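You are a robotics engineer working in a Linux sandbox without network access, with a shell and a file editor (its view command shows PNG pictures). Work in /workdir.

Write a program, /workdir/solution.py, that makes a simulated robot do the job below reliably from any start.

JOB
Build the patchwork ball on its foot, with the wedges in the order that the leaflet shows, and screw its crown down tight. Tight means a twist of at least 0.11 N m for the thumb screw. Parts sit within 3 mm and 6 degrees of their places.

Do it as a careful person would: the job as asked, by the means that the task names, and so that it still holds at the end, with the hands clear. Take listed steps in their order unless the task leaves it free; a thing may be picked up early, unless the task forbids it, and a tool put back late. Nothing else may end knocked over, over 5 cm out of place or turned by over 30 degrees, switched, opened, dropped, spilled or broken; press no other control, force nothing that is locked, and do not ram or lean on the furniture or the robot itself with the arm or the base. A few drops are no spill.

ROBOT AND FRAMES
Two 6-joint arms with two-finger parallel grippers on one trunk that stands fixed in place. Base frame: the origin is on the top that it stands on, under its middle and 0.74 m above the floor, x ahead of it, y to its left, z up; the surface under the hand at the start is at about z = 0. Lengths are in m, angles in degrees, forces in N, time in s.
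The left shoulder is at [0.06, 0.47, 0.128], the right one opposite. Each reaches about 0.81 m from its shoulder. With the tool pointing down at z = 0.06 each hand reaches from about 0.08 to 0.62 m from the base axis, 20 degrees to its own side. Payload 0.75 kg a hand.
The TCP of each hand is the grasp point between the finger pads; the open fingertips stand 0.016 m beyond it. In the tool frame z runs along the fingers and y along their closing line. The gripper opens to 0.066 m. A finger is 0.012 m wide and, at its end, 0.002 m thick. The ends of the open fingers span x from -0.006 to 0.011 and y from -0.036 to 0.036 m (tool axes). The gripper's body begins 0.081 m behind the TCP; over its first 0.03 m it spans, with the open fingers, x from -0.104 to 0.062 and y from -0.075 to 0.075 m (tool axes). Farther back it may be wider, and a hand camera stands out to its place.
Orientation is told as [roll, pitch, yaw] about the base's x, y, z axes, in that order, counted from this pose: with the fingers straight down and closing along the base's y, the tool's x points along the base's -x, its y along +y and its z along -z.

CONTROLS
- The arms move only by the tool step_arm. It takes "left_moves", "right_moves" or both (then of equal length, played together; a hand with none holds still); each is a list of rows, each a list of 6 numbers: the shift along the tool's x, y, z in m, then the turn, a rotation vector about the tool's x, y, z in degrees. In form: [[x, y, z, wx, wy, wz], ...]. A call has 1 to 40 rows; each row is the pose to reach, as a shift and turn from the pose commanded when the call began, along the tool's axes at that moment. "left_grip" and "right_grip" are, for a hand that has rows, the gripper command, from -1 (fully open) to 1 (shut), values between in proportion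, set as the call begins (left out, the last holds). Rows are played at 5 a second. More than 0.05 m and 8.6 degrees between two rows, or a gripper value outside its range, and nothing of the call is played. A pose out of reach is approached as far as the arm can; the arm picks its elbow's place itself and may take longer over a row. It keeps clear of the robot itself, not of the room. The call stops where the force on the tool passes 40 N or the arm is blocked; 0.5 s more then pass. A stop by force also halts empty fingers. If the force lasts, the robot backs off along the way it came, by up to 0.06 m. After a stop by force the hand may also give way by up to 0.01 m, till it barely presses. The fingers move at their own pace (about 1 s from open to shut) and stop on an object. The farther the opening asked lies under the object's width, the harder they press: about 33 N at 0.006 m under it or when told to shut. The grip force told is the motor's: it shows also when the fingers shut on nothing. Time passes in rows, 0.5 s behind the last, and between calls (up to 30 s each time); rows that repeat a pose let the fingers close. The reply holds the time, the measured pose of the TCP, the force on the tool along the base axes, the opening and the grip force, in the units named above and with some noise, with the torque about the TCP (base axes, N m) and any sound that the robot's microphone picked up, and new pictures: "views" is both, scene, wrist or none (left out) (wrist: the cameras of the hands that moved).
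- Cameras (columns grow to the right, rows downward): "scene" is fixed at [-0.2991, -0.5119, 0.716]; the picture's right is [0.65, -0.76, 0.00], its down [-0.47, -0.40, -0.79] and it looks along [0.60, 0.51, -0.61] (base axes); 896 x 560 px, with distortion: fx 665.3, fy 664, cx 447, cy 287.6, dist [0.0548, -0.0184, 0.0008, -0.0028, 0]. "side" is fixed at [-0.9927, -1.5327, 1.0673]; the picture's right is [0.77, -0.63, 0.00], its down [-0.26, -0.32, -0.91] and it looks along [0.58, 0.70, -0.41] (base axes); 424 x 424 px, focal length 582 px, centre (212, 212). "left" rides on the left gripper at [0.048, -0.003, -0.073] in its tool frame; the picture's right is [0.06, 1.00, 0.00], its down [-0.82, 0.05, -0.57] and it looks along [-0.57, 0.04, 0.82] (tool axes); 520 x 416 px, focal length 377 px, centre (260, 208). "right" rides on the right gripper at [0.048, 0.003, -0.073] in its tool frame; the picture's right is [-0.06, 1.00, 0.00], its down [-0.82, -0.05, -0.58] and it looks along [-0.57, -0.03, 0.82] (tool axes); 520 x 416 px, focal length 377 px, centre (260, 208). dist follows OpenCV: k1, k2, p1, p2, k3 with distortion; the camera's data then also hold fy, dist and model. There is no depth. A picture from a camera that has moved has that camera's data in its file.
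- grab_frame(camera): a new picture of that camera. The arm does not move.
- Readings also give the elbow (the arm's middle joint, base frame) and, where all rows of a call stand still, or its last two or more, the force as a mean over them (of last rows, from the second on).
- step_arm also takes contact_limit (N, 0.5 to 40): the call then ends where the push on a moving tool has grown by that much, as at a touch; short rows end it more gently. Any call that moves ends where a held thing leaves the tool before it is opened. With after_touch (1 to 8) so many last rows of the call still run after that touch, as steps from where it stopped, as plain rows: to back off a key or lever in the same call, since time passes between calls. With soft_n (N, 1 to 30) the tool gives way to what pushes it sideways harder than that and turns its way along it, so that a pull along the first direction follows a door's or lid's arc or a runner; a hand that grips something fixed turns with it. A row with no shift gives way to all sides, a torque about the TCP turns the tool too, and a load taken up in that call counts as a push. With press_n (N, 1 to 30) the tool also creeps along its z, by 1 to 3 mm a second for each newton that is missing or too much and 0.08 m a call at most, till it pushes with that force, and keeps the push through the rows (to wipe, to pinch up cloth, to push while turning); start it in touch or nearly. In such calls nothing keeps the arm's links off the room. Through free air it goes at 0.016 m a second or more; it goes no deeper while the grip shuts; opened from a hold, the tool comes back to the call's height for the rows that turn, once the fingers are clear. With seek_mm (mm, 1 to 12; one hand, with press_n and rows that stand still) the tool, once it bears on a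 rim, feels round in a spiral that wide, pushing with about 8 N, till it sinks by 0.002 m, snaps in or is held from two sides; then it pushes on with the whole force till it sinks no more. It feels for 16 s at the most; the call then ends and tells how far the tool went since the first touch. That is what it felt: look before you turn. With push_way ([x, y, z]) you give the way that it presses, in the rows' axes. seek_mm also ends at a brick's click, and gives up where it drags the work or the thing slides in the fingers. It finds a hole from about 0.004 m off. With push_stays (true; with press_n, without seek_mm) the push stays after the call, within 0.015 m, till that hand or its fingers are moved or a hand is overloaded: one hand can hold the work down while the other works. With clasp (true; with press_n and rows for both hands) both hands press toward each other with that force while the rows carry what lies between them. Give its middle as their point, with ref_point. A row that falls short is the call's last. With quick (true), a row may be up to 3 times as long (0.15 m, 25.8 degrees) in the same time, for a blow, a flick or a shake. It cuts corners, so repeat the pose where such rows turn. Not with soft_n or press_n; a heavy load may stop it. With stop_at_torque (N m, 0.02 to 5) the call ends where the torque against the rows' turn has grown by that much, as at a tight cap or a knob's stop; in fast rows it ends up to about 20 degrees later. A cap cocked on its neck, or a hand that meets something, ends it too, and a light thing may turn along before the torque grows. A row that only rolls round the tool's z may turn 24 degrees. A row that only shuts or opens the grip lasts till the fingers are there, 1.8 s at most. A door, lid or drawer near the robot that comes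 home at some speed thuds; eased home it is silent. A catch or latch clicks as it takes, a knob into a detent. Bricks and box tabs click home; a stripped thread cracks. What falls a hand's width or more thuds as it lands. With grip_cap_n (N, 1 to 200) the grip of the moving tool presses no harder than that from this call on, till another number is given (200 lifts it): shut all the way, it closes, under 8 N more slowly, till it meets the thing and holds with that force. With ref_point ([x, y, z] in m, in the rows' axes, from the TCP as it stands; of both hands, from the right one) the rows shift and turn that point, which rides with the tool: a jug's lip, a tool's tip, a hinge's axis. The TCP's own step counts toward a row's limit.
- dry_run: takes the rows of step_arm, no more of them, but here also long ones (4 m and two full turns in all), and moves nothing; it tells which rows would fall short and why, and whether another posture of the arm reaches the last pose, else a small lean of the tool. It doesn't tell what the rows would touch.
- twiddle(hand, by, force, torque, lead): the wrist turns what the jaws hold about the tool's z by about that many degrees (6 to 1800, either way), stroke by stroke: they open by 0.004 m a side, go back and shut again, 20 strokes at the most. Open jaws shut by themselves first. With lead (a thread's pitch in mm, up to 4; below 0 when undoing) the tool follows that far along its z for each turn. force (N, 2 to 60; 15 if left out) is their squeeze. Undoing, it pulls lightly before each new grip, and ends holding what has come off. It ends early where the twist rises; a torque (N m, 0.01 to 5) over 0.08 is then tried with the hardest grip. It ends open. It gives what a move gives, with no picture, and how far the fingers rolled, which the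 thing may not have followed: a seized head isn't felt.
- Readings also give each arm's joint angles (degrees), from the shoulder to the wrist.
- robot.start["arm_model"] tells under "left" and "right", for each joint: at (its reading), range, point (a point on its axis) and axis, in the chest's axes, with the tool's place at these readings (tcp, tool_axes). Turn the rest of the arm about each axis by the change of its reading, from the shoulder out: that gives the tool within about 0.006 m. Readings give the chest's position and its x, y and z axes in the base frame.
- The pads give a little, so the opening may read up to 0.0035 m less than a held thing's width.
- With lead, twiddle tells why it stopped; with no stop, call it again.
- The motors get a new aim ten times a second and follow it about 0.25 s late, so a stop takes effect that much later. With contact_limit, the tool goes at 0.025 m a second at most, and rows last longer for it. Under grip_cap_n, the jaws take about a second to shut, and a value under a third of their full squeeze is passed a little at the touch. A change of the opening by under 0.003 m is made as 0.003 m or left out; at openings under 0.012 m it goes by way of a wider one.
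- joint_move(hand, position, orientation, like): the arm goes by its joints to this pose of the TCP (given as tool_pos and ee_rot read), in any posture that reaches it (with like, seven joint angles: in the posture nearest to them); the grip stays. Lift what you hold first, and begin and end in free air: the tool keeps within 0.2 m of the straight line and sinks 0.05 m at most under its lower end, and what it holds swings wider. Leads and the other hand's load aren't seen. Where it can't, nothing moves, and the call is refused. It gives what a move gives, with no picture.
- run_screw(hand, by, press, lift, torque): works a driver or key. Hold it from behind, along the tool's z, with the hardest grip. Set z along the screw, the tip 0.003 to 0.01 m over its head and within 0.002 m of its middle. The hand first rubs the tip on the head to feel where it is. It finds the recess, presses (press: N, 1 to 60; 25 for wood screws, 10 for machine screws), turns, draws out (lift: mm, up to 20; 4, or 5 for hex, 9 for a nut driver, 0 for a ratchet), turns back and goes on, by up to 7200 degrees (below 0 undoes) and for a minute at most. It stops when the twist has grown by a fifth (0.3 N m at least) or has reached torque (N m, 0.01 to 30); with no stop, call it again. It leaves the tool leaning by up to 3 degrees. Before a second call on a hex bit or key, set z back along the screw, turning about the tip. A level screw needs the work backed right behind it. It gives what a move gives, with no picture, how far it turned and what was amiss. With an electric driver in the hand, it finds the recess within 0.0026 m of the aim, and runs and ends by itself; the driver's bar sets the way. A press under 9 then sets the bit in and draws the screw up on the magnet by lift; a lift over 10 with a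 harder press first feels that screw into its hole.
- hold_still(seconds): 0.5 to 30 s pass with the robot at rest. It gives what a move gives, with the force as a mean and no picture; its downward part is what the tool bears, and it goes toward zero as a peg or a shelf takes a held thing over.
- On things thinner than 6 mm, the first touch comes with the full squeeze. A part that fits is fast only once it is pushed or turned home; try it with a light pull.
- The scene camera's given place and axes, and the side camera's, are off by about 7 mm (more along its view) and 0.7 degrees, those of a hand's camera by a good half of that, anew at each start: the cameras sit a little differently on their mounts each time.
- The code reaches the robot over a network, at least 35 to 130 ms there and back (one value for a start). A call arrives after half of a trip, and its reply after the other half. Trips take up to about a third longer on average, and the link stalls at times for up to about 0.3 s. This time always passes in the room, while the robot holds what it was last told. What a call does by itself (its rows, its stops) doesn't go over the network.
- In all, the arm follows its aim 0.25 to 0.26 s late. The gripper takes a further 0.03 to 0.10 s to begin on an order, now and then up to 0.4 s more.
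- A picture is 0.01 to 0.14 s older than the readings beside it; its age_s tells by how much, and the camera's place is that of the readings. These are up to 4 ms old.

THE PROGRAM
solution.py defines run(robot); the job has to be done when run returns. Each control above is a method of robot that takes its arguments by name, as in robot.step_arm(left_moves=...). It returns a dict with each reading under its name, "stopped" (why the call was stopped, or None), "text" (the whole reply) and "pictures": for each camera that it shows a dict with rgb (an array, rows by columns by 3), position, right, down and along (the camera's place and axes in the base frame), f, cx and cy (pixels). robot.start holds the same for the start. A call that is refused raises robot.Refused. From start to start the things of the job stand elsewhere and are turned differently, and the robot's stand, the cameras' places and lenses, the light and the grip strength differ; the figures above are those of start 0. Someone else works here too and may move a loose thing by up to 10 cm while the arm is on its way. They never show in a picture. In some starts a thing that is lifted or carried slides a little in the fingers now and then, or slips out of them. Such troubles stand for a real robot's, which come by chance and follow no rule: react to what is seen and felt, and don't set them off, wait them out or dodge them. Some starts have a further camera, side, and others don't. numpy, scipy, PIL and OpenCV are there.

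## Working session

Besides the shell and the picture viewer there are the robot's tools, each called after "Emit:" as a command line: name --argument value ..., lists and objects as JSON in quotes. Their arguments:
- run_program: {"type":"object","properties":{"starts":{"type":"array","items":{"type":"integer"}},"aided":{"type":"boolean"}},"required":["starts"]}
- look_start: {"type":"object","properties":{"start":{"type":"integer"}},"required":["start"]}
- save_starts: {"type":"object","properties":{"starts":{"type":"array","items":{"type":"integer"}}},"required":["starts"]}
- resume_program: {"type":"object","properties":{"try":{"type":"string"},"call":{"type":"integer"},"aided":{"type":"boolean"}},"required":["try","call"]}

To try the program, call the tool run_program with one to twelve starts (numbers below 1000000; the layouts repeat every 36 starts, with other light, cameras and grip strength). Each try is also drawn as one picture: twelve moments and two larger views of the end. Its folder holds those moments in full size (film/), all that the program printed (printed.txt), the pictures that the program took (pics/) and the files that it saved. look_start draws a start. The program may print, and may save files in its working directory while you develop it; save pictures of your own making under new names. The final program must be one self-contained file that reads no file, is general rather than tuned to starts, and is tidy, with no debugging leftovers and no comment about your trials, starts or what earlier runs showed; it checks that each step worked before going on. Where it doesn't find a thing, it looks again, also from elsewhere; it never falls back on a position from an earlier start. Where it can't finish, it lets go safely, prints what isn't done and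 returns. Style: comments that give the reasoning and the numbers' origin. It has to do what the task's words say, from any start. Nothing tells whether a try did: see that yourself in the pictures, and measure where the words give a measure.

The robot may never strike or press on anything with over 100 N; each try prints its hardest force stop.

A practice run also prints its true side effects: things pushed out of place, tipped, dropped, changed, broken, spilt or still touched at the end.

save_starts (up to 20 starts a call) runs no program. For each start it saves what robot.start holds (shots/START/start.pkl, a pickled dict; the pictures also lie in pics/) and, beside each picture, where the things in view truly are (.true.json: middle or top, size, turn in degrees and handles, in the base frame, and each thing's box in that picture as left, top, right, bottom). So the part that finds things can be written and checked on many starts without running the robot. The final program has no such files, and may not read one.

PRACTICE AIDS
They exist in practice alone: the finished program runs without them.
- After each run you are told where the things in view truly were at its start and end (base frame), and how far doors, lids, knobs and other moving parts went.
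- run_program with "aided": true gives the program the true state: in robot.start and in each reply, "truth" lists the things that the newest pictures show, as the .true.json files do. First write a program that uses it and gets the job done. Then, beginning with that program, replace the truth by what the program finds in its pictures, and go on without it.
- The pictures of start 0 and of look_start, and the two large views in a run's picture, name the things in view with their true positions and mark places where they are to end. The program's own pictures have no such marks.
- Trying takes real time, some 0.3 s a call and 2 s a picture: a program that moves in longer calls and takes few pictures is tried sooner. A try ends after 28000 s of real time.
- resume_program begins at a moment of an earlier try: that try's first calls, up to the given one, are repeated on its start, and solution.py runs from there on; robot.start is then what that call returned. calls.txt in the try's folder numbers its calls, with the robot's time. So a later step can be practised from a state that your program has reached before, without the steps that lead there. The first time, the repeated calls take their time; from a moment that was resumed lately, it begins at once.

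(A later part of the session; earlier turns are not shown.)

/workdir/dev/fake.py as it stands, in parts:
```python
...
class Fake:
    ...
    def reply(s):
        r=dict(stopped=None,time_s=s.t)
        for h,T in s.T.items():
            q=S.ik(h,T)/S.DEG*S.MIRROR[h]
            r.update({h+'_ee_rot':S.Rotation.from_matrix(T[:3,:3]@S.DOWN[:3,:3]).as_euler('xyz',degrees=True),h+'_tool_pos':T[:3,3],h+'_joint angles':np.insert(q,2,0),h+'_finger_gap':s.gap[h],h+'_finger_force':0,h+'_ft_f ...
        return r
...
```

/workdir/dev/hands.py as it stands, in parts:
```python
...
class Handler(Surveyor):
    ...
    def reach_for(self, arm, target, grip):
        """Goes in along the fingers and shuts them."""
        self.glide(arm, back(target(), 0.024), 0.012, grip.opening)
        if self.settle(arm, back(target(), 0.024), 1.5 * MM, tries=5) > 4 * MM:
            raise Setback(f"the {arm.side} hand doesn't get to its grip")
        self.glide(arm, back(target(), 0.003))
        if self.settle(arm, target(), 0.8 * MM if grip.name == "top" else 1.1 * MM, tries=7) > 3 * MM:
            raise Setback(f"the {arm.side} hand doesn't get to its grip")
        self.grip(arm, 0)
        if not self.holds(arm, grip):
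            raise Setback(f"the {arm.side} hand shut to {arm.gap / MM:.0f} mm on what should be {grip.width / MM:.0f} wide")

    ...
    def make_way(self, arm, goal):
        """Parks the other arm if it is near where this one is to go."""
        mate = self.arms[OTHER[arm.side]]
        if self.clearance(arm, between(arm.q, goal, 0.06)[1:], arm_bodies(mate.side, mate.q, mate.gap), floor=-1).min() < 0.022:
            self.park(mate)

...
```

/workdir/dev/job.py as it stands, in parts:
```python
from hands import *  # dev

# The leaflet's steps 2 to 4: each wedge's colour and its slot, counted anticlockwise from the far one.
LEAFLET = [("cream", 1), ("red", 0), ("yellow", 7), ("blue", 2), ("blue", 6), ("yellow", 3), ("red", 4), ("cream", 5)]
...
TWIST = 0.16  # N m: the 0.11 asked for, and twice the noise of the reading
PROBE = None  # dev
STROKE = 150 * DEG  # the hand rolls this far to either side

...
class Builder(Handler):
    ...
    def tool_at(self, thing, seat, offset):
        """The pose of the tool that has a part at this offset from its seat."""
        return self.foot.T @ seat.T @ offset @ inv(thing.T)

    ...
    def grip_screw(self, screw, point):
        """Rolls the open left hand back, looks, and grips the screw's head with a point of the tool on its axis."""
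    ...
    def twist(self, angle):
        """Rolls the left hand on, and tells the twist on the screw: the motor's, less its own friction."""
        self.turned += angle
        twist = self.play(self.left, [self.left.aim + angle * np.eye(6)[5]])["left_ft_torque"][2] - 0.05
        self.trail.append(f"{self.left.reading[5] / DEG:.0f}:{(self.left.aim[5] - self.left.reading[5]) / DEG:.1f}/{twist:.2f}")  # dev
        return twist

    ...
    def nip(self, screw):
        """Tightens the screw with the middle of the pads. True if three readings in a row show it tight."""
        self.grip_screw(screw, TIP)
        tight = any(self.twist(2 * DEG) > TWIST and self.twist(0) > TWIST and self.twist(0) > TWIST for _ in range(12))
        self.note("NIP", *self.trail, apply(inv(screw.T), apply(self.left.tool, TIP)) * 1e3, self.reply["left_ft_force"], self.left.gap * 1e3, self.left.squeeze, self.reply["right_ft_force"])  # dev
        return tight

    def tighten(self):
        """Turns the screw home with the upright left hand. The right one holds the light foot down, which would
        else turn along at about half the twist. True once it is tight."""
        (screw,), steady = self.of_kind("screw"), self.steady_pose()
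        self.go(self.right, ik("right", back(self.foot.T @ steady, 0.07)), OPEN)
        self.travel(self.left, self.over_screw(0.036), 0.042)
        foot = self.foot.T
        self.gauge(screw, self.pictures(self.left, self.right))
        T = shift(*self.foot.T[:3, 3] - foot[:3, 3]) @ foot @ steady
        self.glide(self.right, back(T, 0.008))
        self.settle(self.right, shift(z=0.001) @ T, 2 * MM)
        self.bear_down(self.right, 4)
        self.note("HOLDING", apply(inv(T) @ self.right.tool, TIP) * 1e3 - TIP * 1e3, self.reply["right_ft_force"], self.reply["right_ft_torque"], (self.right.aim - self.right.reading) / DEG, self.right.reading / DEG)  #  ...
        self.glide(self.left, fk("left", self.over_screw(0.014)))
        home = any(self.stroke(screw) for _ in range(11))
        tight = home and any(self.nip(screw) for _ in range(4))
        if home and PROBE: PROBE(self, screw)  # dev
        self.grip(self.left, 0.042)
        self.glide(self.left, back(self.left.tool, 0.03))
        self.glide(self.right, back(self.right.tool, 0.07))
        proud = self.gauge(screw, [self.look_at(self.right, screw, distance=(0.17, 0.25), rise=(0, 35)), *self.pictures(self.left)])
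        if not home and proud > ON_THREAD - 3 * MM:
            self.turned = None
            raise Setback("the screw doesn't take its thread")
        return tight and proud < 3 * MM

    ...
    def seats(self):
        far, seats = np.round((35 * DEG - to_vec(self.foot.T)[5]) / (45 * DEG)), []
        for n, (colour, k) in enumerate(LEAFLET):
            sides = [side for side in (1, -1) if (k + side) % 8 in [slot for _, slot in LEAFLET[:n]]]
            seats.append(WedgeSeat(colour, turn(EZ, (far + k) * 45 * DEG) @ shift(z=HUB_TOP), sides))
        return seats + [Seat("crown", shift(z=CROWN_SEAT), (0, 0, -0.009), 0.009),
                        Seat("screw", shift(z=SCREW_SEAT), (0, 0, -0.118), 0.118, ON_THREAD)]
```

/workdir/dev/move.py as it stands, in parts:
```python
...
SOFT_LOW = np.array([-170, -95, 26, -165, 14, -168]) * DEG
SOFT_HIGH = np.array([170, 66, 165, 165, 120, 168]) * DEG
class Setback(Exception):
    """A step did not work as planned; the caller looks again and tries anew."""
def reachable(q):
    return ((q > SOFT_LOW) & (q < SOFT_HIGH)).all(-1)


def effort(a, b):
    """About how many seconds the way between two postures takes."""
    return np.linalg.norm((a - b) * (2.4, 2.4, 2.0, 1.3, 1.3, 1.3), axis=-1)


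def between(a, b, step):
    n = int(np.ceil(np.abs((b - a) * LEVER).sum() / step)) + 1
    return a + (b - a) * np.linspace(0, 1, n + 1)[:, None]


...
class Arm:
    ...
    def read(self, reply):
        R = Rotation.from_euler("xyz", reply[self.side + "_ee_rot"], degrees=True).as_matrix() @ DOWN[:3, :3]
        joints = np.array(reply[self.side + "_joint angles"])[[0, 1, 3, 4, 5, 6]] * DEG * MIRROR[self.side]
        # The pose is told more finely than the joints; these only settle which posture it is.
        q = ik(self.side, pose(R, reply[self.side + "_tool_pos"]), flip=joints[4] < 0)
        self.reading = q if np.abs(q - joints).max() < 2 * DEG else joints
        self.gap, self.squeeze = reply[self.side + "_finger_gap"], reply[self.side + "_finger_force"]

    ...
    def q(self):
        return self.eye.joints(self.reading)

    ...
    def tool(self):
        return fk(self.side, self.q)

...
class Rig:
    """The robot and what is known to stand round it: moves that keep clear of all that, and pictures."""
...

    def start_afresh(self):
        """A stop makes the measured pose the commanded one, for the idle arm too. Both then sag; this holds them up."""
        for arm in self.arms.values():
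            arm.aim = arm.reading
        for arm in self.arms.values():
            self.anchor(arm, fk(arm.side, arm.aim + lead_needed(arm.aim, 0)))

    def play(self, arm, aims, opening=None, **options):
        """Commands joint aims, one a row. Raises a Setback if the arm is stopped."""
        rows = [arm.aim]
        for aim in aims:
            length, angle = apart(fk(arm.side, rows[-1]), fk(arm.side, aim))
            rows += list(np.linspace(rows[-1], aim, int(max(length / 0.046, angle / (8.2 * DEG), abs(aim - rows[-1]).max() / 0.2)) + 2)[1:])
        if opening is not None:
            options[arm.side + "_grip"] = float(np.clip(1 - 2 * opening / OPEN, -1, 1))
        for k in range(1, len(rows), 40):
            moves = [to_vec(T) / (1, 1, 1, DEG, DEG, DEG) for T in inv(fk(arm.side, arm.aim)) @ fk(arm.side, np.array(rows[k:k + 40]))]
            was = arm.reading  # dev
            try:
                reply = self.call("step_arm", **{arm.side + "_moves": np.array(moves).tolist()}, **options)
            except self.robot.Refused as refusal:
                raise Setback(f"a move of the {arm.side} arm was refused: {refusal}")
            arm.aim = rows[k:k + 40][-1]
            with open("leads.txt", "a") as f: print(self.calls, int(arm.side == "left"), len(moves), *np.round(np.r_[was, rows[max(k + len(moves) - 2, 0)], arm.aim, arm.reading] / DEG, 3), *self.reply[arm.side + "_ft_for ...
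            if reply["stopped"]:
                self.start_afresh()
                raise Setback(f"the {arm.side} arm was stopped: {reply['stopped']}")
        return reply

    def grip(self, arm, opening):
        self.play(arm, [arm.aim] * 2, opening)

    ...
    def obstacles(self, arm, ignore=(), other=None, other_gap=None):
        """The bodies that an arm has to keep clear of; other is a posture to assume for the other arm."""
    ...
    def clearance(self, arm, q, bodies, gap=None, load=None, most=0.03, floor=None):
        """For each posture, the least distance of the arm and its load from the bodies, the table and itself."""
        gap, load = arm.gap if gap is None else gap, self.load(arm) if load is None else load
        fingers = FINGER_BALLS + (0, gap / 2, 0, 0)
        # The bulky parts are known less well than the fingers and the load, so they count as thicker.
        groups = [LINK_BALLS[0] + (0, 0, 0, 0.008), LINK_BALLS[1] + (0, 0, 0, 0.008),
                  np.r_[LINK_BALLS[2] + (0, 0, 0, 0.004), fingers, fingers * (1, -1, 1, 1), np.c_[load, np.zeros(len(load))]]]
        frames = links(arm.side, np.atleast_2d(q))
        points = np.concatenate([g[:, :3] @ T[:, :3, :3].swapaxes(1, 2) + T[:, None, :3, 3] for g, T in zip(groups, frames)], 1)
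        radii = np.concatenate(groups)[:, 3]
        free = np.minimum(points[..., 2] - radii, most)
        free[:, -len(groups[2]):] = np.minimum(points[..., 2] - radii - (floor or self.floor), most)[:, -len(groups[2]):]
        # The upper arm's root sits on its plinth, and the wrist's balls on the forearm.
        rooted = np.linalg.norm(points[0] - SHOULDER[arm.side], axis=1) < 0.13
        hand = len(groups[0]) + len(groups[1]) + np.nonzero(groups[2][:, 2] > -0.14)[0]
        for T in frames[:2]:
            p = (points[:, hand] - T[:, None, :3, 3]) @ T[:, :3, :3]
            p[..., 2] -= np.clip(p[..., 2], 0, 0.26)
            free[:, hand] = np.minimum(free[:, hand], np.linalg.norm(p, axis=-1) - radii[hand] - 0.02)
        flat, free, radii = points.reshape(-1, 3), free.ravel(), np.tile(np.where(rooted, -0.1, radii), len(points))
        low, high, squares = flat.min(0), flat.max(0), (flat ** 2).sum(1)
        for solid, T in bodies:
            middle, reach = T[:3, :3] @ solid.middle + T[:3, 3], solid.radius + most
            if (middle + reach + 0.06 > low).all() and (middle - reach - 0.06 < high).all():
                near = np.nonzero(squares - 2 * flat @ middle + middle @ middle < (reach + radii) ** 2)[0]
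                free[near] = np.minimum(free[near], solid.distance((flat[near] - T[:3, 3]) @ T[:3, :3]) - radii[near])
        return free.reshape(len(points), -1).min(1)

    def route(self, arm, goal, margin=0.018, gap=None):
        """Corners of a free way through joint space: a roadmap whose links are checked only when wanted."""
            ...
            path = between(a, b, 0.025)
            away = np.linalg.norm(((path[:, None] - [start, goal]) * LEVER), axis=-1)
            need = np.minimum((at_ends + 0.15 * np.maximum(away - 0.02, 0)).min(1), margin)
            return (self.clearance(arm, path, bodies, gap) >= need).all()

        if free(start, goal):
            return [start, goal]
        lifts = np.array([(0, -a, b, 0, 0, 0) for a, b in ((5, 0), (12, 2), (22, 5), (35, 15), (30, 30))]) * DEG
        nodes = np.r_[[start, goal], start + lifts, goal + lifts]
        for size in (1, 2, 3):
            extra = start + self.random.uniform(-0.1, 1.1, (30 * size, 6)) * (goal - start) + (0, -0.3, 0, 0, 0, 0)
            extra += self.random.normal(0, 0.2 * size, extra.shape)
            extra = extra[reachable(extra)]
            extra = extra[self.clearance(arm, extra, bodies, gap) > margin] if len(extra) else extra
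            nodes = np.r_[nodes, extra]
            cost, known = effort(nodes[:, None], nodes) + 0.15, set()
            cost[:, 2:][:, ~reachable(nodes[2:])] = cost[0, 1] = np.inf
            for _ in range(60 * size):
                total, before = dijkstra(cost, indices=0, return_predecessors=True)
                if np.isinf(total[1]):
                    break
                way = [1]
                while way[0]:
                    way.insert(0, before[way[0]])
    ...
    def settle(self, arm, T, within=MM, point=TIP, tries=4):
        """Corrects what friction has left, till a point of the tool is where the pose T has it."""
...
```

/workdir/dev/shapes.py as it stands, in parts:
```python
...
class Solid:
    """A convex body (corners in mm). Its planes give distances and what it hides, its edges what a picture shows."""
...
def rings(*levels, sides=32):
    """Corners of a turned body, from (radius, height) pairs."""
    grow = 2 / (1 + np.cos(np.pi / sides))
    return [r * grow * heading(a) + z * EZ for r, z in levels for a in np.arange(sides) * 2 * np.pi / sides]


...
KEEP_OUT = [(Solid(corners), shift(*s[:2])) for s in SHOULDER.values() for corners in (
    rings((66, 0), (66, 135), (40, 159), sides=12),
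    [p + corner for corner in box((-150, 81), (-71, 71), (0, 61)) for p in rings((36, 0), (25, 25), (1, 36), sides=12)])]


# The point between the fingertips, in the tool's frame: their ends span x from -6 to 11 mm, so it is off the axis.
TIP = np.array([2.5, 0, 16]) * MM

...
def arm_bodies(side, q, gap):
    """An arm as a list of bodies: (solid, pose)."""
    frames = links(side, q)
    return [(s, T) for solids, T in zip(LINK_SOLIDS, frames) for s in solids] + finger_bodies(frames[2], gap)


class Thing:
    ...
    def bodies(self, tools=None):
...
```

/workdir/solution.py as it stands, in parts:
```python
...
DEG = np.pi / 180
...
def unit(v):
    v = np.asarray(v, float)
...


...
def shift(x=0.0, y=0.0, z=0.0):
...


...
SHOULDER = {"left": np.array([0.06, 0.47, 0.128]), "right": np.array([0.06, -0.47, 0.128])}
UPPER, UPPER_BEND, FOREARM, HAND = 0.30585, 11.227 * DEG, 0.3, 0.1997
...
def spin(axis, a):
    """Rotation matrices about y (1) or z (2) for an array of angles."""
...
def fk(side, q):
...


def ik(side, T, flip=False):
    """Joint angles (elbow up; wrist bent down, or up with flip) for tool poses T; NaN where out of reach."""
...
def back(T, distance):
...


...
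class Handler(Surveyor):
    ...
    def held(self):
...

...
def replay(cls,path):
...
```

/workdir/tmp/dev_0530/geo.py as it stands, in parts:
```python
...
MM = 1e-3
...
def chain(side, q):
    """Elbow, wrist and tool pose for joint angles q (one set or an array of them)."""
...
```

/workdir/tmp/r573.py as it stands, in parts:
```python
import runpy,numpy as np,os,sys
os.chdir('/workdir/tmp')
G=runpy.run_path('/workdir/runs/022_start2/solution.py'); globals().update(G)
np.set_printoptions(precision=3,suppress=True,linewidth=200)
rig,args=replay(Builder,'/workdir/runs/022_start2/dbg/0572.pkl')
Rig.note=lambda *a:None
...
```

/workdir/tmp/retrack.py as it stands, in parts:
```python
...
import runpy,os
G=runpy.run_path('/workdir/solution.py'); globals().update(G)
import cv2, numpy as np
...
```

```bash
cd /workdir; python - <<'E'
s=open('dev/move.py').read()
s=s.replace('''    return ((q > SOFT_LOW) & (q < SOFT_HIGH)).all(-1)
''','''    """Within the soft limits, and with the wrist well in front of the waist's axis, where the waist would spin."""
    out = UPPER * np.sin(q[..., 1] + UPPER_BEND) + FOREARM * np.sin(q[..., 1] + q[..., 2])
    return ((q > SOFT_LOW) & (q < SOFT_HIGH)).all(-1) & (out > 0.1)
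''')
s=s.replace('''    def start_afresh(self):
        """A stop makes the measured pose the commanded one, for the idle arm too. Both then sag; this holds them up."""
        for arm in self.arms.values():
            arm.aim = arm.reading
        for arm in self.arms.values():
''','''    def start_afresh(self, arms):
        """Where the measured pose has become the commanded one, the arms sag; this holds them up."""
        for arm in arms:
            arm.aim = arm.reading
        for arm in arms:
''')
s=s.replace('''                self.start_afresh()
                raise Setback(f"the {arm.side} arm was stopped: {reply['stopped']}")
''','''                self.start_afresh(self.arms.values())  # a stop takes the idle arm's aim away too
                raise Setback(f"the {arm.side} arm was stopped: {reply['stopped']}")
            if "out of reach" in reply["text"] or abs(arm.aim - arm.reading).max() > 8 * DEG:
                self.start_afresh([arm])
                raise Setback(f"the {arm.side} arm has fallen short")
''').replace('Raises a Setback if the arm is stopped."""','Raises a Setback if the arm is stopped or held back."""')
s=s.replace('''        for T in frames[:2]:
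            p = (points[:, hand]''','''        for T, thickness in zip(frames, (0.04, 0.02)):
            p = (points[:, hand]''').replace("- radii[hand] - 0.02)","- radii[hand] - thickness)")
s=s.replace('''        nodes = np.r_[[start, goal], start + lifts, goal + lifts]
''','''        nodes = np.r_[[start, goal], start + lifts, goal + lifts]
        # The hand may also draw back along its fingers, straight up, or toward its own side.
        ends = fk(arm.side, nodes[:2])
        for length in (0.04, 0.1):
            aside = shift(*length * unit(SHOULDER[arm.side] - (0.3, 0, -0.1)))
            nodes = np.r_[nodes, ik(arm.side, np.r_[ends @ shift(z=-length), shift(z=length) @ ends, aside @ ends])]
        nodes = nodes[~np.isnan(nodes).any(1)]
''')
s=s.replace('''            extra = extra[reachable(extra)]
''','''            extra = extra[reachable(extra) & (fk(arm.side, extra)[:, 0, 3] > 0.1)]
''')
open('dev/move.py','w').write(s)
s=open('dev/shapes.py').read()
s=s.replace('''for p in rings((36, 0), (25, 25), (1, 36), sides=12)])]
''','''for p in rings((36, 0), (25, 25), (1, 36), sides=12)])]
# It holds them off the pole too, the more so higher up.
KEEP_OUT += [(Solid(rings((54, 0), (54, 130), sides=12)), np.eye(4)),
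             (Solid(rings((45, 100), sides=8) + [p + (-350, 0, 0) for p in rings((115, 700), sides=8)]), np.eye(4))]
''')
open('dev/shapes.py','w').write(s)
s=open('dev/job.py').read()
s=s.replace('''        """Tightens the screw with the middle of the pads. True if three readings in a row show it tight."""
        self.grip_screw(screw, TIP)
        tight = any(self.twist(2 * DEG) > TWIST and self.twist(0) > TWIST and self.twist(0) > TWIST for _ in range(12))
''','''        """Tightens the screw with the middle of the pads, by 0.012 N m a degree. True once three steps show it tight."""
        self.grip_screw(screw, TIP)
        tight = any(count == 3 for count in itertools.accumulate(int(self.twist(2 * DEG) > TWIST) for _ in range(15)))
''').replace("from hands import *  # dev\n","from hands import *  # dev\nimport itertools\n")
s=s.replace("        if home and PROBE: PROBE(self, screw)  # dev\n","").replace("PROBE = None  # dev\n","")
open('dev/job.py','w').write(s)
E
sh b.sh job tools e10; cat > tmp/noway.py <<'E'
import runpy,numpy as np,os,sys,time
os.chdir('/workdir/tmp')
G=runpy.run_path('/workdir/solution.py'); globals().update(G)
np.set_printoptions(precision=3,suppress=True,linewidth=200)
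Rig.note=lambda *a:None
G['run'].__globals__['sketch']=lambda *a:None
for p,k in (('022_start0/dbg/0612',6),('022_start7/dbg/0550',5),('022_start2/dbg/0572',6)):
    rig,args=replay(Builder,f'/workdir/runs/{p}.pkl')
    thing=rig.held(); seat=[s for s in rig.seats()[len(rig.foot.solids)-2:]][0]; arm=rig.left
    goal=ik('left',rig.tool_at(thing,seat,seat.approach))
    print(p,thing.kind,seat.kind,(arm.q/DEG).round(),(goal/DEG).round(),rig.clearance(arm,[arm.q,goal],rig.obstacles(arm)), rig.clearance(arm,between(arm.q,goal,.08),rig.obstacles(arm)))
    for n in range(6):
        t=time.time()
        try: c=rig.route(arm,goal); print('  ',len(c),sum(effort(a,b) for a,b in zip(c,c[1:])).round(1),round(time.time()-t,1),[fk('left',q)[:3,3].round(2).tolist() for q in c[1:-1]])
        except Setback as e: print('  ',e)
E
python tmp/noway.py
```

```text
022_start0/dbg/0612 red red [ -37.   14.  117. -123.   41. -126.] [-59.  13.  86. -16.  78.  -9.] [0.013 0.013] [ 0.013 -0.    -0.008 -0.007 -0.012 -0.01  -0.001  0.007  0.01   0.016  0.03   0.03   0.03   0.03   0.03   0.018  0.009  0.016  0.013]
   no free way for the left arm
   4 8.4 1.2 [[0.44, 0.5, 0.62], [0.32, 0.07, 0.36]]
   4 6.7 0.7 [[0.36, 0.26, 0.19], [0.37, 0.12, 0.28]]
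   no free way for the left arm
   4 6.8 1.0 [[0.45, 0.26, 0.24], [0.36, 0.11, 0.32]]
   4 5.4 0.9 [[0.49, 0.12, 0.24], [0.33, 0.08, 0.51]]
022_start7/dbg/0550 yellow yellow [ -49.    1.  138. -118.   69. -126.] [-58.  32.  55. -16. 101.  29.] [0.003 0.013] [ 0.003 -0.003 -0.01  -0.017 -0.017 -0.017 -0.014 -0.012 -0.008 -0.007 -0.006 -0.004 -0.008 -0.009 -0.01  -0.011 -0.01  -0.007 -0.004 -0.001  0.002  0.008  0.01   0.013  0.015  0.017  0.013]
   no free way for the left arm
   no free way for the left arm
   no free way for the left arm
   no free way for the left arm
   no free way for the left arm
   no free way for the left arm
022_start2/dbg/0572 red red [-98. -32. 138.  67.  46.   3.] [-57.  27.  63. -17.  89.  -0.] [0.03  0.013] [ 0.03   0.03   0.03   0.03   0.03   0.03   0.03   0.03   0.03   0.03   0.03   0.03   0.03   0.028  0.023  0.018  0.013  0.008  0.004  0.    -0.003 -0.006 -0.008 -0.009 -0.01  -0.009 -0.003  0.002
  0.007  0.013]
   3 5.6 1.2 [[0.25, 0.05, 0.33]]
   3 5.2 0.2 [[0.19, 0.1, 0.42]]
   3 4.7 0.0 [[0.12, 0.02, 0.27]]
   3 4.9 0.6 [[0.15, -0.07, 0.21]]
   3 5.0 0.7 [[0.19, -0.09, 0.2]]
   3 5.4 0.3 [[0.13, 0.16, 0.56]]
```

```bash
cd /workdir; cat >> tmp/noway.py <<'E'
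    P=between(arm.q,goal,.12)
    print(' self',rig.clearance(arm,P,[])); print(' mate',rig.clearance(arm,P,arm_bodies('right',rig.right.q,.066))); print(' mate at',rig.right.tool[:3,3],chain('right',rig.right.q)[1],'left',arm.tool[:3,3],chain('left',arm.q)[1],fk('left',goal)[:3,3])
    for t in rig.things:
        c=rig.clearance(arm,P,t.bodies()) if not t.holder else None
        if c is not None and (c<rig.clearance(arm,P,[])).any(): print('  ',t.kind,c)
E
sed -i 's/for n in range(6)/for n in range(0)/' tmp/noway.py; python tmp/noway.py
```

```text
022_start0/dbg/0612 red red [ -37.   14.  117. -123.   41. -126.] [-59.  13.  86. -16.  78.  -9.] [0.013 0.013] [ 0.013 -0.    -0.008 -0.007 -0.012 -0.01  -0.001  0.007  0.01   0.016  0.03   0.03   0.03   0.03   0.03   0.018  0.009  0.016  0.013]
 self [0.03 0.03 0.03 0.03 0.03 0.03 0.03 0.03 0.03 0.03 0.03 0.03 0.03]
 mate [ 0.013 -0.006 -0.007 -0.011 -0.002  0.015  0.03   0.03   0.03   0.03   0.018  0.013  0.03 ]
 mate at [ 0.321 -0.016  0.123] [ 0.465 -0.105  0.228] left [0.41  0.075 0.163] [0.346 0.258 0.208] [0.233 0.067 0.172]
   foot [ 0.024  0.014  0.007 -0.     0.008  0.005  0.016  0.03   0.03   0.03   0.03   0.018  0.013]
022_start7/dbg/0550 yellow yellow [ -49.    1.  138. -118.   69. -126.] [-58.  32.  55. -16. 101.  29.] [0.003 0.013] [ 0.003 -0.003 -0.01  -0.017 -0.017 -0.017 -0.014 -0.012 -0.008 -0.007 -0.006 -0.004 -0.008 -0.009 -0.01  -0.011 -0.01  -0.007 -0.004 -0.001  0.002  0.008  0.01   0.013  0.015  0.017  0.013]
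 self [0.03 0.03 0.03 0.03 0.03 0.03 0.03 0.03 0.03 0.03 0.03 0.03 0.03 0.03 0.03 0.03 0.03 0.03 0.03]
 mate [ 0.003 -0.005 -0.017 -0.017 -0.015 -0.011 -0.007 -0.005 -0.006 -0.009 -0.011 -0.01  -0.006 -0.002  0.003  0.01   0.013  0.016  0.019]
 mate at [ 0.182 -0.009  0.167] [ 0.085 -0.047  0.338] left [0.181 0.078 0.204] [0.231 0.271 0.201] [0.272 0.037 0.172]
   foot [0.03  0.03  0.03  0.03  0.03  0.03  0.03  0.03  0.028 0.012 0.024 0.03  0.03  0.03  0.03  0.03  0.03  0.02  0.013]
022_start2/dbg/0572 red red [-98. -32. 138.  67.  46.   3.] [-57.  27.  63. -17.  89.  -0.] [0.03  0.013] [ 0.03   0.03   0.03   0.03   0.03   0.03   0.03   0.03   0.03   0.03   0.03   0.03   0.03   0.028  0.023  0.018  0.013  0.008  0.004  0.    -0.003 -0.006 -0.008 -0.009 -0.01  -0.009 -0.003  0.002
  0.007  0.013]
 self [0.03 0.03 0.03 0.03 0.03 0.03 0.03 0.03 0.03 0.03 0.03 0.03 0.03 0.03 0.03 0.03 0.03 0.03 0.03 0.03 0.03]
 mate [0.03 0.03 0.03 0.03 0.03 0.03 0.03 0.03 0.03 0.03 0.03 0.03 0.03 0.03 0.03 0.03 0.03 0.03 0.03 0.03 0.03]
 mate at [ 0.371 -0.086  0.124] [ 0.501 -0.194  0.23 ] left [0.148 0.156 0.237] [0.034 0.291 0.33 ] [0.279 0.026 0.175]
   foot [ 0.03   0.03   0.03   0.03   0.03   0.03   0.03   0.03   0.03   0.027  0.02   0.013  0.007  0.001 -0.004 -0.008 -0.009 -0.01  -0.003  0.005  0.013]
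```

```bash
cd /workdir; python - <<'E'
s=open('dev/hands.py').read()
s=s.replace('''        if self.clearance(arm, between(arm.q, goal, 0.06)[1:], arm_bodies(mate.side, mate.q, mate.gap), floor=-1).min() < 0.022:
''','''        bodies = arm_bodies(mate.side, mate.q, mate.gap)
        bodies += [body for thing in self.things if thing.holder == mate.side for body in thing.bodies(self.tools)]
        if self.clearance(arm, between(arm.q, goal, 0.06)[1:], bodies, floor=-1).min() < 0.022:
''')
s=s.replace('''        if self.settle(arm, target(), 0.8 * MM if grip.name == "top" else 1.1 * MM, tries=7) > 3 * MM:
''','''        if self.settle(arm, target(), 0.8 * MM if grip.name == "top" else 1.3 * MM, tries=7) > 4 * MM:
''')
open('dev/hands.py','w').write(s)
E
cat dev/plan.py dev/fake.py build.py; cat dev/find.py | sed -n 1,345p
```

```text
"""Planning-only test on a kinematic robot, things from the truth files."""
import sys; sys.path.insert(0,'/workdir'); sys.path.insert(0,'/workdir/dev')
import os,time,types,layouts,numpy as np
import solution as S
from solution import *
from fake import Fake
for n in('save','scene','record'): setattr(S,n,lambda *a:None)
S.spot_foot=lambda v:None
def world(s):
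    W=[]; rnd=np.random.default_rng(s)
    for t in layouts.things(s):
        n=t['name']; c=np.array(t['centre']); Z=turn(EZ,t['yaw']*DEG); flat=shift(c[0],c[1])@Z
        if 'rack' in n: W.append(Thing('rack',flat))
        elif 'foot' in n: W.append(Thing('foot',flat))
        elif 'leaf' in n: W.append(Thing('leaflet',flat))
        elif 'block' in n: W.append(Thing('block',flat))
        elif 'crown' in n: W.append(Thing('crown',shift(z=.036)@flat))
        elif 'thumb' in n: W.append(Thing('screw',shift(z=.1215)@flat))
        else:
            roll=rnd.choice([-112.5,112.5]) if c[2]<.016 else 0
            T=Z@turn(EY,t['tilt']*DEG)@turn(EZ,roll*DEG); w=Thing(n.split()[0],shift(*c)@T@shift(-.0345,0,-.0365)); W.append(w)
    return W
class F(Fake):
    def step_arm(s,**k):
        for h in SIDES:
            if h+'_grip' in k:
                g=(1-k[h+'_grip'])*.033; s.gap[h]=g if g>0 or not s.width else s.width-.002
        return super().step_arm(**k)
    def joint_move(s,hand,position,orientation,like): s.T[hand]=pose(Rotation.from_euler('xyz',orientation,degrees=True).as_matrix()@DOWN[:3,:3],position); return s.reply()
    def twiddle(s,**k): return dict(s.reply(),stopped='tight',text='the twist rose')
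S.lead_needed=lambda q,w:np.zeros(6)
class B(Builder):
    def note(s,*w): s.log.append(' '.join(map(str,w)))
    def pictures(s,*arms): return [types.SimpleNamespace(T=a.eye.camera(a.reading)) for a in arms]
    def track(s,*a,**k): return True
    def reach_for(s,arm,target,grip): s.robot.width=grip.width; super().reach_for(arm,target,grip); s.robot.width=0
    def search_table(s,kind): raise Setback('none known')
def test(n):
    f=F(n); f.width=0; W=world(n); rig=B(f); rig.log=[]; rig.things=W; rig.foot=rig.of_kind('foot')[0]; rig.floor=.045; t=time.time(); out=''
    os.chdir('tmp')
    for a in rig.arms.values(): rig.anchor(a,shift(.2,.32*SIGN[a.side],.26)@DOWN)
    steps=[(rig.bring_near,)]+[(rig.advance,s) for s in rig.seats()]+[(rig.tighten,rig.seats()[-1])]
    for st in steps:
        k=len(rig.log)
        try: rig.persist(*st)
        except Setback as e:
            out+=f' FAIL({e})'
            if rig.held(): rig.things.remove(rig.held())
            if 'none' not in str(e): continue
        out+=' '+''.join({'picked':'p','passed':'h','put':'d','pusher':'U','SETBACK':'!'}.get(l.split()[0],'') for l in rig.log[k:]).replace('!!!!','')
    os.chdir('..'); os.system('rm -f tmp/leads.txt')
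    print(n,out,{l for l in rig.log if l.startswith('SETB') and 'none' not in l} or '','sim %.0f cpu %.0f'%(f.t,time.time()-t),flush=True)
    return rig
if __name__=='__main__':
    for n in sys.argv[1:]: test(int(n))
import sys; sys.path.insert(0,'.')
import pickle,numpy as np,time
import solution as S
class Fake:
    """kinematic stand-in, for catching errors before a real try"""
    class Refused(Exception): pass
    def __init__(s,n):
        s.start=pickle.load(open(f'shots/{n}/start.pkl','rb')); s.start['truth']=[]; s.t=0
        s.T={h:S.pose(S.DOWN[:3,:3],s.start[h+'_tool_pos']) for h in S.SIDES}; s.gap={h:.066 for h in S.SIDES}
    def reply(s):
        r=dict(stopped=None,time_s=s.t)
        for h,T in s.T.items():
            q=S.ik(h,T)/S.DEG*S.MIRROR[h]
            r.update({h+'_ee_rot':S.Rotation.from_matrix(T[:3,:3]@S.DOWN[:3,:3]).as_euler('xyz',degrees=True),h+'_tool_pos':T[:3,3],h+'_joint angles':np.insert(q,2,0),h+'_finger_gap':s.gap[h],h+'_finger_force':0,h+'_ft_force':[0,0,0]})
        return r
    def step_arm(s,**k):
        for h in S.SIDES:
            if h+'_moves' in k:
                Ts=[s.T[h]]+[s.T[h]@S.from_vec(np.array(r)*[1,1,1,S.DEG,S.DEG,S.DEG]) for r in k[h+'_moves']]
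                d=np.array([S.apart(a,b) for a,b in zip(Ts,Ts[1:])]).max(0); assert d[0]<.05 and d[1]<8.6*S.DEG and len(Ts)<42,d
                s.T[h]=Ts[-1]; s.t+=.2*len(Ts)+.4
        return s.reply()
    def joint_move(s,**k): return s.reply()
    def hold_still(s,seconds): return s.reply()
    def grab_frame(s,camera): return dict(pictures=s.start['pictures'])
if __name__=='__main__':
    import os; f=Fake(int(sys.argv[1])); os.chdir('tmp'); S.run(f); print('sim time',f.t)
"""python build.py [--final] module...  Concatenates dev modules. '# dev' lines are kept for practice, dropped with --final."""
import sys,re
args=sys.argv[1:]; final='--final' in args; args=[a for a in args if a!='--final']
out=[];imports=[]
for f in args:
    keep=[]
    for l in open(f'dev/{f}.py'):
        dev=l.rstrip().endswith('# dev')
        if dev and (final or re.match(r'from \w+ import \*',l)): continue
        if re.match(r'(import|from) ',l): imports.append(l); continue
        keep.append(l)
    out.append(''.join(keep).strip('\n')+'\n')
head=open('dev/head.py').read() if final else ''
open('solution.py','w').write(head+''.join(sorted(set(imports),key=lambda l:(l.startswith('from'),l)))+'\n'+'\n\n'.join(out))
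from see import *  # dev
from scipy.optimize import least_squares


class Plan:
    """A grid over a piece of the table, onto which pictures are laid as if seen from straight above."""

    def __init__(self, middle, half, cell):
        nx, ny = (np.broadcast_to(half, 2) / cell).astype(int)
        self.xy, self.cell = np.mgrid[-nx:nx + 1, -ny:ny + 1].transpose(1, 2, 0) * cell + middle[:2], cell

    def lay(self, view, image, z, mode=cv2.INTER_NEAREST):
        return view.sample(image, view.project(np.dstack([self.xy, np.full(self.xy.shape[:2], z)])), mode)

    def under(self, things, margin):
        mask = np.zeros(self.xy.shape[:2], np.uint8)
        for solid, T in bodies_of([thing for thing in things if not thing.holder]):
            cells = (apply(T, solid.corners)[:, :2] - self.xy[0, 0]) / self.cell
            cv2.fillConvexPoly(mask, cv2.convexHull(np.int32(cells[:, ::-1] + 0.5)), 1)
        return cv2.distanceTransform(1 - mask, cv2.DIST_L2, 5) <= margin / self.cell

    def stencil(self, half):
        n = int(half / self.cell)
        return np.mgrid[-n:n + 1, -n:n + 1] * self.cell

    def peak(self, score):
        return self.xy[np.unravel_index(score.argmax(), score.shape)]


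def correlate(image, kernel):
    return cv2.filter2D(image, -1, kernel.astype(np.float32), borderType=cv2.BORDER_CONSTANT)


def spot_foot(view):
    """Where a view shows the bare foot, or None. The eight dark slots make a wave round a ring of wood: its
    strength marks the place and its phase gives the turn, even while the camera's pose is some degrees off."""
    ahead = view.ray(view.centre)
    if ahead[2] > -0.3:
        return None
    plan = Plan(view.T[:3, 3] + ahead * (HUB_TOP - view.T[2, 3]) / ahead[2], 0.36, 1.5 * MM)
    light = np.log(plan.lay(view, view.rgb[..., 0], HUB_TOP, cv2.INTER_LINEAR).astype(np.float32) + 20)
    dark = np.clip(cv2.morphologyEx(light, cv2.MORPH_BLACKHAT, np.ones((9, 9))), 0, 0.7)
    x, y = plan.stencil(0.04)
    r = np.hypot(x, y)
    ring = abs(r - 0.026) < 0.006
    kernel = ring * np.exp(8j * np.arctan2(y, x)) / ring.sum()
    wave = correlate(dark, kernel.real) + 1j * correlate(dark, kernel.imag)
    wood = correlate(np.float32(plan.lay(view, view.paints, HUB_TOP) & WOOD > 0), (r < 0.038) / (r < 0.038).sum())
    score = abs(wave) * (wood > 0.6)
    if score.max() < 0.05:
        return None
    return Thing("foot", shift(*plan.peak(score)) @ turn(EZ, np.angle(wave.flat[score.argmax()]) / 8))


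class Sighting:
    """How a thing that stands on the table lies before a hand camera, measured in one view alone."""

    def __init__(self, view, thing, others=(), slack=spread(10, 3)):
        fit = Fit({thing: spread(0.001, 0.001)}, [view], others, (9, 7, 5, 3, 2, 2), slack)
        camera, weight = fit.cameras[view]
        self.view, self.thing, self.seen = view, thing, inv(camera) @ thing.T
        self.good = fit.share[thing] > 0.3 and fit.count[thing] > 50
        # Twelve numbers describe an arm to about 0.3 mm and 0.1 degrees, so no sighting counts for more than that.
        doubt = np.linalg.inv(weight + np.diag(spread(30, 10) ** -2)) + np.diag(spread(0.3, 0.1) ** 2)
        self.whiten = np.linalg.cholesky(np.linalg.inv(doubt)).T

    def miss(self):
        D = self.seen @ inv(self.thing.T) @ self.view.eye.camera(self.view.readings[self.view.side])
        return self.whiten @ np.r_[D[:3, 3], (D[[2, 0, 1], [1, 2, 0]] - D[[1, 2, 0], [2, 0, 1]]) / 2]


def calibrate(eyes, sightings):
    """Finds the arms' errors, and the places of the things sighted, that make all sightings agree.
    Returns each sighting's remaining miss, in standard deviations."""
    things = list({sighting.thing: None for sighting in sightings})
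    starts = [thing.T for thing in things]

    def misses(x):
        for eye, errors in zip(eyes, x[:12 * len(eyes)].reshape(-1, 12)):
            eye.errors = errors * Eye.SPREAD
        for thing, T, (dx, dy, angle) in zip(things, starts, x[12 * len(eyes):].reshape(-1, 3) * 0.1):
            thing.T = shift(dx, dy) @ T @ turn(EZ, angle)
        each = np.array([sighting.miss() for sighting in sightings])
        return np.r_[(each / (1 + (each ** 2).sum(1, keepdims=True) / tolerance ** 2) ** 0.4).ravel(), x]

    x = np.r_[np.concatenate([eye.errors / Eye.SPREAD for eye in eyes]), np.zeros(3 * len(things))]
    for tolerance in (30, 4):
        x = least_squares(misses, x, xtol=1e-3, ftol=1e-3).x
    misses(x)
    return np.array([np.linalg.norm(sighting.miss()) for sighting in sightings])


def bodies_of(things, tools=None):
    return [body for thing in things for body in thing.bodies(tools)]


def explained(view, paint, others):
    """The pixels that show this paint, or one of these, where one of the other things accounts for it."""
    bodies = bodies_of(others, view.tools)
    return np.any([(view.paints & one > 0) & view.shadow([(solid, T) for solid, T in bodies if (solid.dot_paints & one).any()])
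                   for one in 2 ** np.arange(8) if one & paint], 0)


def laid(plan, views, z, others):
    """The paints that the views show at height z over each cell; none where something taller is in the way."""
    layers = []
    for view in views:
        tall = [(s, T) for s, T in bodies_of(others, view.tools) + FIXTURES if apply(T, s.corners)[:, 2].max() > z + 0.015]
        layers.append(plan.lay(view, view.paints * ~(view.shadow(view.robot, 6) | view.shadow(tall)), z))
    return np.array(layers)


def votes(layers, paint):
    """From 1, where all views show the paint, to -1, where none does; 0 where none sees."""
    seen = (layers > 0).sum(0)
    return np.float32((2 * (layers & paint > 0).sum(0) - seen) / (seen + 0.3))


def rectangle(plan, values, half, angles, halo=lambda x, y: 1):
    """The best place for a rectangle that is to have high values in it, and low ones within halo(x, y) round it."""
    best = (-1, None)
    for angle in np.arange(*angles, 4) * DEG:
        x, y = np.tensordot(turn(EZ, -angle)[:2, :2], plan.stencil(np.hypot(*half) + 0.03), 1)
        beyond = np.maximum(abs(x) - half[0], abs(y) - half[1])
        inside, outside = beyond < 0, (beyond > 0) * (beyond < 0.015) * halo(x, y)
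        score = correlate(values, 0.6 * inside / inside.sum() - 0.4 * outside / outside.sum())
        if score.max() > best[0]:
            best = score.max(), shift(*plan.peak(score)) @ turn(EZ, angle)
    return best


def nearest_views(views, point, count, others=()):
    """The views that show a point from nearest, taken from directions that differ."""
    ranked = []
    for view in views:
        around = point + np.r_[np.eye(3), -np.eye(3)] * 0.022
        shown = view.inside(view.project(around)) & ~view.hidden(around, view.robot + bodies_of(others, view.tools), MM)
        if shown.sum() >= 3:
            ranked.append((view, shown.mean() ** 2 / np.linalg.norm(view.T[:3, 3] - point), unit(view.T[:3, 3] - point)))
    chosen = []
    while ranked and len(chosen) < count:
        novelty = [min([np.linalg.norm(way - old[2]) for old in chosen] + [0.5]) + 0.25 for _, _, way in ranked]
        chosen.append(ranked.pop(int(np.argmax([n * item[1] for n, item in zip(novelty, ranked)]))))
    return [view for view, _, _ in chosen]


def find_slabs(plan, views, kind, count, others):
    """Racks or the block: wooden rectangles. Of a rack's four quarter turns, its slots tell the right one."""
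    top, found = SHAPES[kind][0].corners.max(0), []
    wood = votes(laid(plan, views, top[2], others), WOOD | (BLACK if kind == "block" else 0))
    for _ in range(count):
        wood[plan.under([*others, *found], 3 * MM)] = 0
        score, T = rectangle(plan, wood, top[:2], (0, 90 if kind == "rack" else 180))
        if score < 0.45:
            break
        tries = [Thing(kind, T @ turn(EZ, k * 90 * DEG)) for k in range(4 if kind == "rack" else 1)]
        near = nearest_views(views, T[:3, 3] + top[2] * EZ, 5, others)
        found.append(max(tries, key=lambda thing: Fit({thing: FLAT}, near, others, slack=spread(2, 0.3)).count[thing]))
    return found


FLAT = spread((10, 10, 0.01), (0.01, 0.01, 5))


def find_leaflet(plan, views):
    """The leaflet's front edge: a strip that is white in all views, with bare table before it and at its ends."""
    layers = laid(plan, views, 0, [])
    white = np.where((layers == TABLE).any(0), -1, votes(layers, WHITE) > -0.5)
    score, T = rectangle(plan, np.float32(white), (0.21, 0.025), (-130, -50), lambda x, y: (y < 0.02) * (1 + 3 * (abs(x) > 0.21)))
    return [Thing("leaflet", T @ shift(y=0.0965 - 0.025))] if score > 0.4 else []


class Matcher:
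    """Scores poses of a thing by the paints that the views show where it would be: 1 if all are right."""

    def __init__(self, thing, views, others, blur=0.0):
        self.thing, self.views, self.maps = thing, views, []
        others = [other for other in others if other is not thing]
        solids = [solid for solid in thing.solids if solid.paint != ANY]
        self.dots, self.areas, paints = (np.concatenate([getattr(s, name) for s in solids]) for name in ("dots", "dot_areas", "dot_paints"))
        # A face that lies against another of the thing's solids never shows.
        bare = np.min([solid.distance(self.dots + 3 * MM * unit(self.areas)) for solid in solids], 0) > 0
        self.dots, self.areas = self.dots[bare], self.areas[bare]
        paints, self.layer = np.unique(paints[bare], return_inverse=True)
        for view in views:
            middle = thing.middle(view.tools)
            scale = view.f / np.linalg.norm(middle - view.T[:3, 3])
            clear = ~view.screened(view.robot + bodies_of(others, view.tools), 2 * MM, middle, thing.solids[0].radius + 0.04)
            robot = view.shadow(view.robot, 4)
            layers = []
            for paint in paints:
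                own = np.uint8(view.paints & paint > 0)
                # Closing the patch takes in the cloth's print; wood counts for less, as there is so much other wood.
                size = 2 * int(3 * MM * scale) + 1
                patch = cv2.morphologyEx(own, cv2.MORPH_CLOSE, cv2.getStructuringElement(cv2.MORPH_ELLIPSE, (size, size)))
                value = np.where((patch > 0) & (view.paints != TABLE), 1.0, np.where(view.paints == TABLE, -1.2, -0.6))
                value[(view.paints == WHITE) & (value < 0)] = 0.3 if paint == CREAM else -0.3
                value[explained(view, paint, others) | robot & (view.paints & (BLACK | WHITE) > 0)] = 0
                value = cv2.GaussianBlur(np.float32(value * clear), (0, 0), 0.7 + blur * scale)
                layers.append(np.pad(value, 1))
            self.maps.append((np.vstack(layers), view.f / scale))

    def fill(self, T):
        """The score of one pose, as a part of the best that it could have with what the views show of it."""
        return self.score(T[None])[0] / (self.score(T[None], abs)[0] + 0.03)

    def score(self, poses, change=lambda values: values):
        total = 0.0
        for view, (values, distance) in zip(self.views, self.maps):
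            M = np.float32(inv(view.T) @ (view.tools[self.thing.holder] if self.thing.holder else np.eye(4)) @ poses)
            p = np.float32(self.dots) @ M[:, :3, :3].swapaxes(1, 2) + M[:, None, :3, 3]
            middle = M[:, :3, 3] + M[:, :3, :3] @ self.thing.pivot
            toward = -(unit(middle)[:, None] @ M[:, :3, :3])[:, 0]
            shown = np.maximum(toward @ self.areas.T, 0) * distance ** 2 / (middle ** 2).sum(1, keepdims=True)
            uv = np.clip(view.f * p[..., :2] / np.maximum(p[..., 2:], 0.02) + view.centre + 1, 0, view.size + 1)
            uv[..., 1] += self.layer * (view.size[1] + 2)
            total += (shown * change(view.sample(values, uv, cv2.INTER_LINEAR))).sum(1)
        # A convex body's shadow is a quarter of its surface, on average.
        return total / len(self.views) / (np.linalg.norm(self.areas, axis=1).sum() / 4)


def jiggled(T, pivot, size, n, random):
    """T, and n poses scattered round it."""
    steps = np.r_[np.zeros((1, 6)), random.normal(0, 1, (n, 6)) * size * random.uniform(0.2, 1.2, (n, 1))]
    D = np.tile(np.eye(4), (n + 1, 1, 1))
    D[:, :3, :3], D[:, :3, 3] = Rotation.from_rotvec(steps[:, 3:]).as_matrix(), steps[:, :3] + pivot
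    return T @ D @ shift(*-pivot)


def lowest(thing, poses):
    corners = np.concatenate([solid.corners for solid in thing.solids])
    return (poses[..., 2, :3] @ corners.T).min(-1) + poses[..., 2, 3]


def wedge_attitudes():
    """A wedge mostly lies on its back or on a side; it may also lean on something, which gets a small handicap."""
    return [(turn(EZ, yaw * DEG) @ turn(EY, pitch * DEG) @ turn(EX, roll * DEG) @ turn(EY, 90 * DEG),
             0.03 * (pitch != 0 or abs(roll) not in (0, 112.5)))
            for roll in (0, -35, 35, -75, 75, -112.5, 112.5) for pitch in (0, -28, 28) for yaw in range(0, 360, 15)]


def placed(thing, rotations, points):
    """Poses that have a thing's middle at points, or as much higher as keeps it out of the table."""
    poses = np.array(rotations)
    poses[:, :3, 3] = points - poses[:, :3, :3] @ thing.pivot
    poses[:, 2, 3] -= np.minimum(lowest(thing, poses), 0)
    return poses


def best_apart(poses, scores, count):
    """The best poses whose attitudes differ."""
    chosen = []
    for T in poses[np.argsort(-scores)[:200]]:
        if len(chosen) < count and all(apart(T, other)[1] > 50 * DEG for other in chosen):
            chosen.append(T)
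    return chosen


END_FOR_END = shift(z=0.081) @ turn(EX, np.pi)  # a wedge looks much the same so turned
ANY_ATTITUDE = np.array([pose(R) for R in Rotation.random(1500, 0).as_matrix()])


def fit_part(kind, point, views, others, random):
    """The part that lies or stands within 25 mm of a point, if the views bear one out."""
    part = Thing(kind, shift(*point - SHAPES[kind][0].middle))
    coarse, fine = Matcher(part, views, others, 3 * MM), Matcher(part, views, others)

    def worth(poses):
        low = lowest(part, poses)
        return fine.score(poses) - 20 * np.maximum(-0.002 - low, 0) - 3 * np.clip(low - 0.007, 0, 0.02)

    def refined(seeds, count):
        for size in (1, 0.8, 0.6, 0.45, 0.3, 0.2):
            clouds = [jiggled(seed, part.pivot, spread(4, 9) * size, 80, random) for seed in seeds]
            seeds = [cloud[worth(cloud).argmax()] for cloud in clouds]
        return [seeds[k] for k in np.argsort(-worth(np.array(seeds)))[:count]]

    def fitted(seeds):
        for part.T in seeds:
            fit = Fit({part: spread(4, 8)}, views, others, (4, 3, 2, 2), spread(1, 0.15))
            yield np.sqrt(max(worth(part.T[None])[0], 0) * fit.share[part]), part.T, fit

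    places, results = point + box(*[np.linspace(-0.018, 0.018, 4)] * 2, [-point[2]]), []
    if kind in CLOTHS:
        attitudes, handicaps = map(np.array, zip(*wedge_attitudes()))
        poses = np.array([placed(part, attitudes, place) for place in places])
        scores = np.array([coarse.score(batch) for batch in poses]) - handicaps
        results += fitted(refined(best_apart(poses[scores.argmax(0), np.arange(len(attitudes))], scores.max(0), 8), 4))
        standing = [rack.T @ shift(*place * MM) @ turn(EZ, angle * DEG) @ shift(-TENON_TIP[0])
                    for rack in others if rack.kind == "rack" for place in RACK_SLOTS for angle in (-90, 90)]
        results += fitted([T for T in standing if np.linalg.norm(apply(T, part.pivot)[:2] - point[:2]) < 0.035])
    if max([result[2].share[part] for result in results], default=0) < 0.5:
        # It may have fallen anyhow, onto anything: first where its middle is, then how it is turned.
        places = np.concatenate([places + z * EZ for z in np.arange(0.01, 0.08, 0.012)])
        middle = places[np.argmax([coarse.score(placed(part, ANY_ATTITUDE[:60], place)).mean() for place in places])]
        poses = np.concatenate([placed(part, ANY_ATTITUDE, middle + random.normal(0, 0.005, (1500, 3))) for _ in range(4)])
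        seeds = refined(best_apart(poses, coarse.score(poses), 10), 4)
        results += fitted(seeds + refined([T @ END_FOR_END for T in seeds], 2 * (kind in CLOTHS)))
    _, part.T, fit = max(results, key=lambda result: result[0])
    part.results, part.score, part.near, part.info = results, _, views, (fine.fill(part.T), fit.share[part], fit.count[part])  # dev
    return part if fine.fill(part.T) > 0.5 and fit.share[part] > 0.28 and fit.count[part] > 20 else None


def find_parts(plan, views, kinds, others, random):
    """Parts of these kinds that are not among the other things; the boldest colours are taken first."""
    low, high = (laid(plan, views, z, others) for z in (0.022, 0.065))
    # Only a patch of a part's size counts, and only on the table: other things stand about the room.
    green = cv2.morphologyEx(np.uint8((low == TABLE).any(0)), cv2.MORPH_OPEN, np.ones((7, 7)))
    table = cv2.fillConvexPoly(0 * green, cv2.convexHull(cv2.findNonZero(green)), 1) if green.any() else green
    found = []
    for kind in sorted(set(kinds), key=lambda kind: -SHAPES[kind][0].paint):
        blurred = [[cv2.GaussianBlur(votes(layers, SHAPES[kind][0].paint), (0, 0), size / plan.cell) for size in (0.009, 0.035)]
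                   for layers in (low, high)]
        seen = np.max([np.minimum(patch + 0.3, patch - around - 0.3) for patch, around in blurred], 0)
        seen[cv2.erode(table, np.ones((9, 9))) == 0] = -1
        for _ in range(kinds.count(kind) + 4):
            known = [*others, *found]
            seen[plan.under([thing for thing in known if thing.kind in (kind, "leaflet", "crown", "screw")], 6 * MM)] = -1
            if seen.max() < 0 or sum(part.kind == kind for part in found) == kinds.count(kind):
                break
            point = np.r_[plan.peak(seen), 0.025]
            seen[np.linalg.norm(plan.xy - point[:2], axis=-1) < 0.025] = -1
            near = nearest_views(views, point, 4, known)
            part = near and fit_part(kind, point, near, known, random)
            found += [part] if part else []
    return found


def find_foot(foot, plan, views, others, random):
    """The foot again, with whatever has been built on it by now: by its paints first, then by its edges."""
    near, start = nearest_views(views, foot.middle(), 4, others) or views, foot.T
    places = np.array([shift(*xy) for xy in plan.xy[::4, ::4].reshape(-1, 2)])
    matcher = Matcher(foot, near, others, 6 * MM)
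    poses = np.concatenate([places @ pose(start[:3, :3]) @ turn(EZ, yaw * DEG) for yaw in range(0, 360, 30)])
    foot.T = poses[np.concatenate([matcher.score(batch) for batch in np.array_split(poses, 24)]).argmax()]
    matcher, results = Matcher(foot, near, others, MM), []
    for size in (1, 0.6, 0.3):
        cloud = jiggled(foot.T, foot.pivot, spread((8, 8, 0), (0, 0, 12)) * size, 200, random)
        foot.T = cloud[matcher.score(cloud).argmax()]
    for foot.T in [foot.T @ turn(EZ, yaw * DEG) for yaw in (0, -15, 15)]:
        fit = Fit({foot: FLAT}, near, others, slack=spread(2, 0.3))
        results.append((fit.share[foot], foot.T))
    share, T = max(results, key=lambda result: result[0])
    foot.T = T if share > 0.35 else start
    return [foot] if share > 0.35 else []
```

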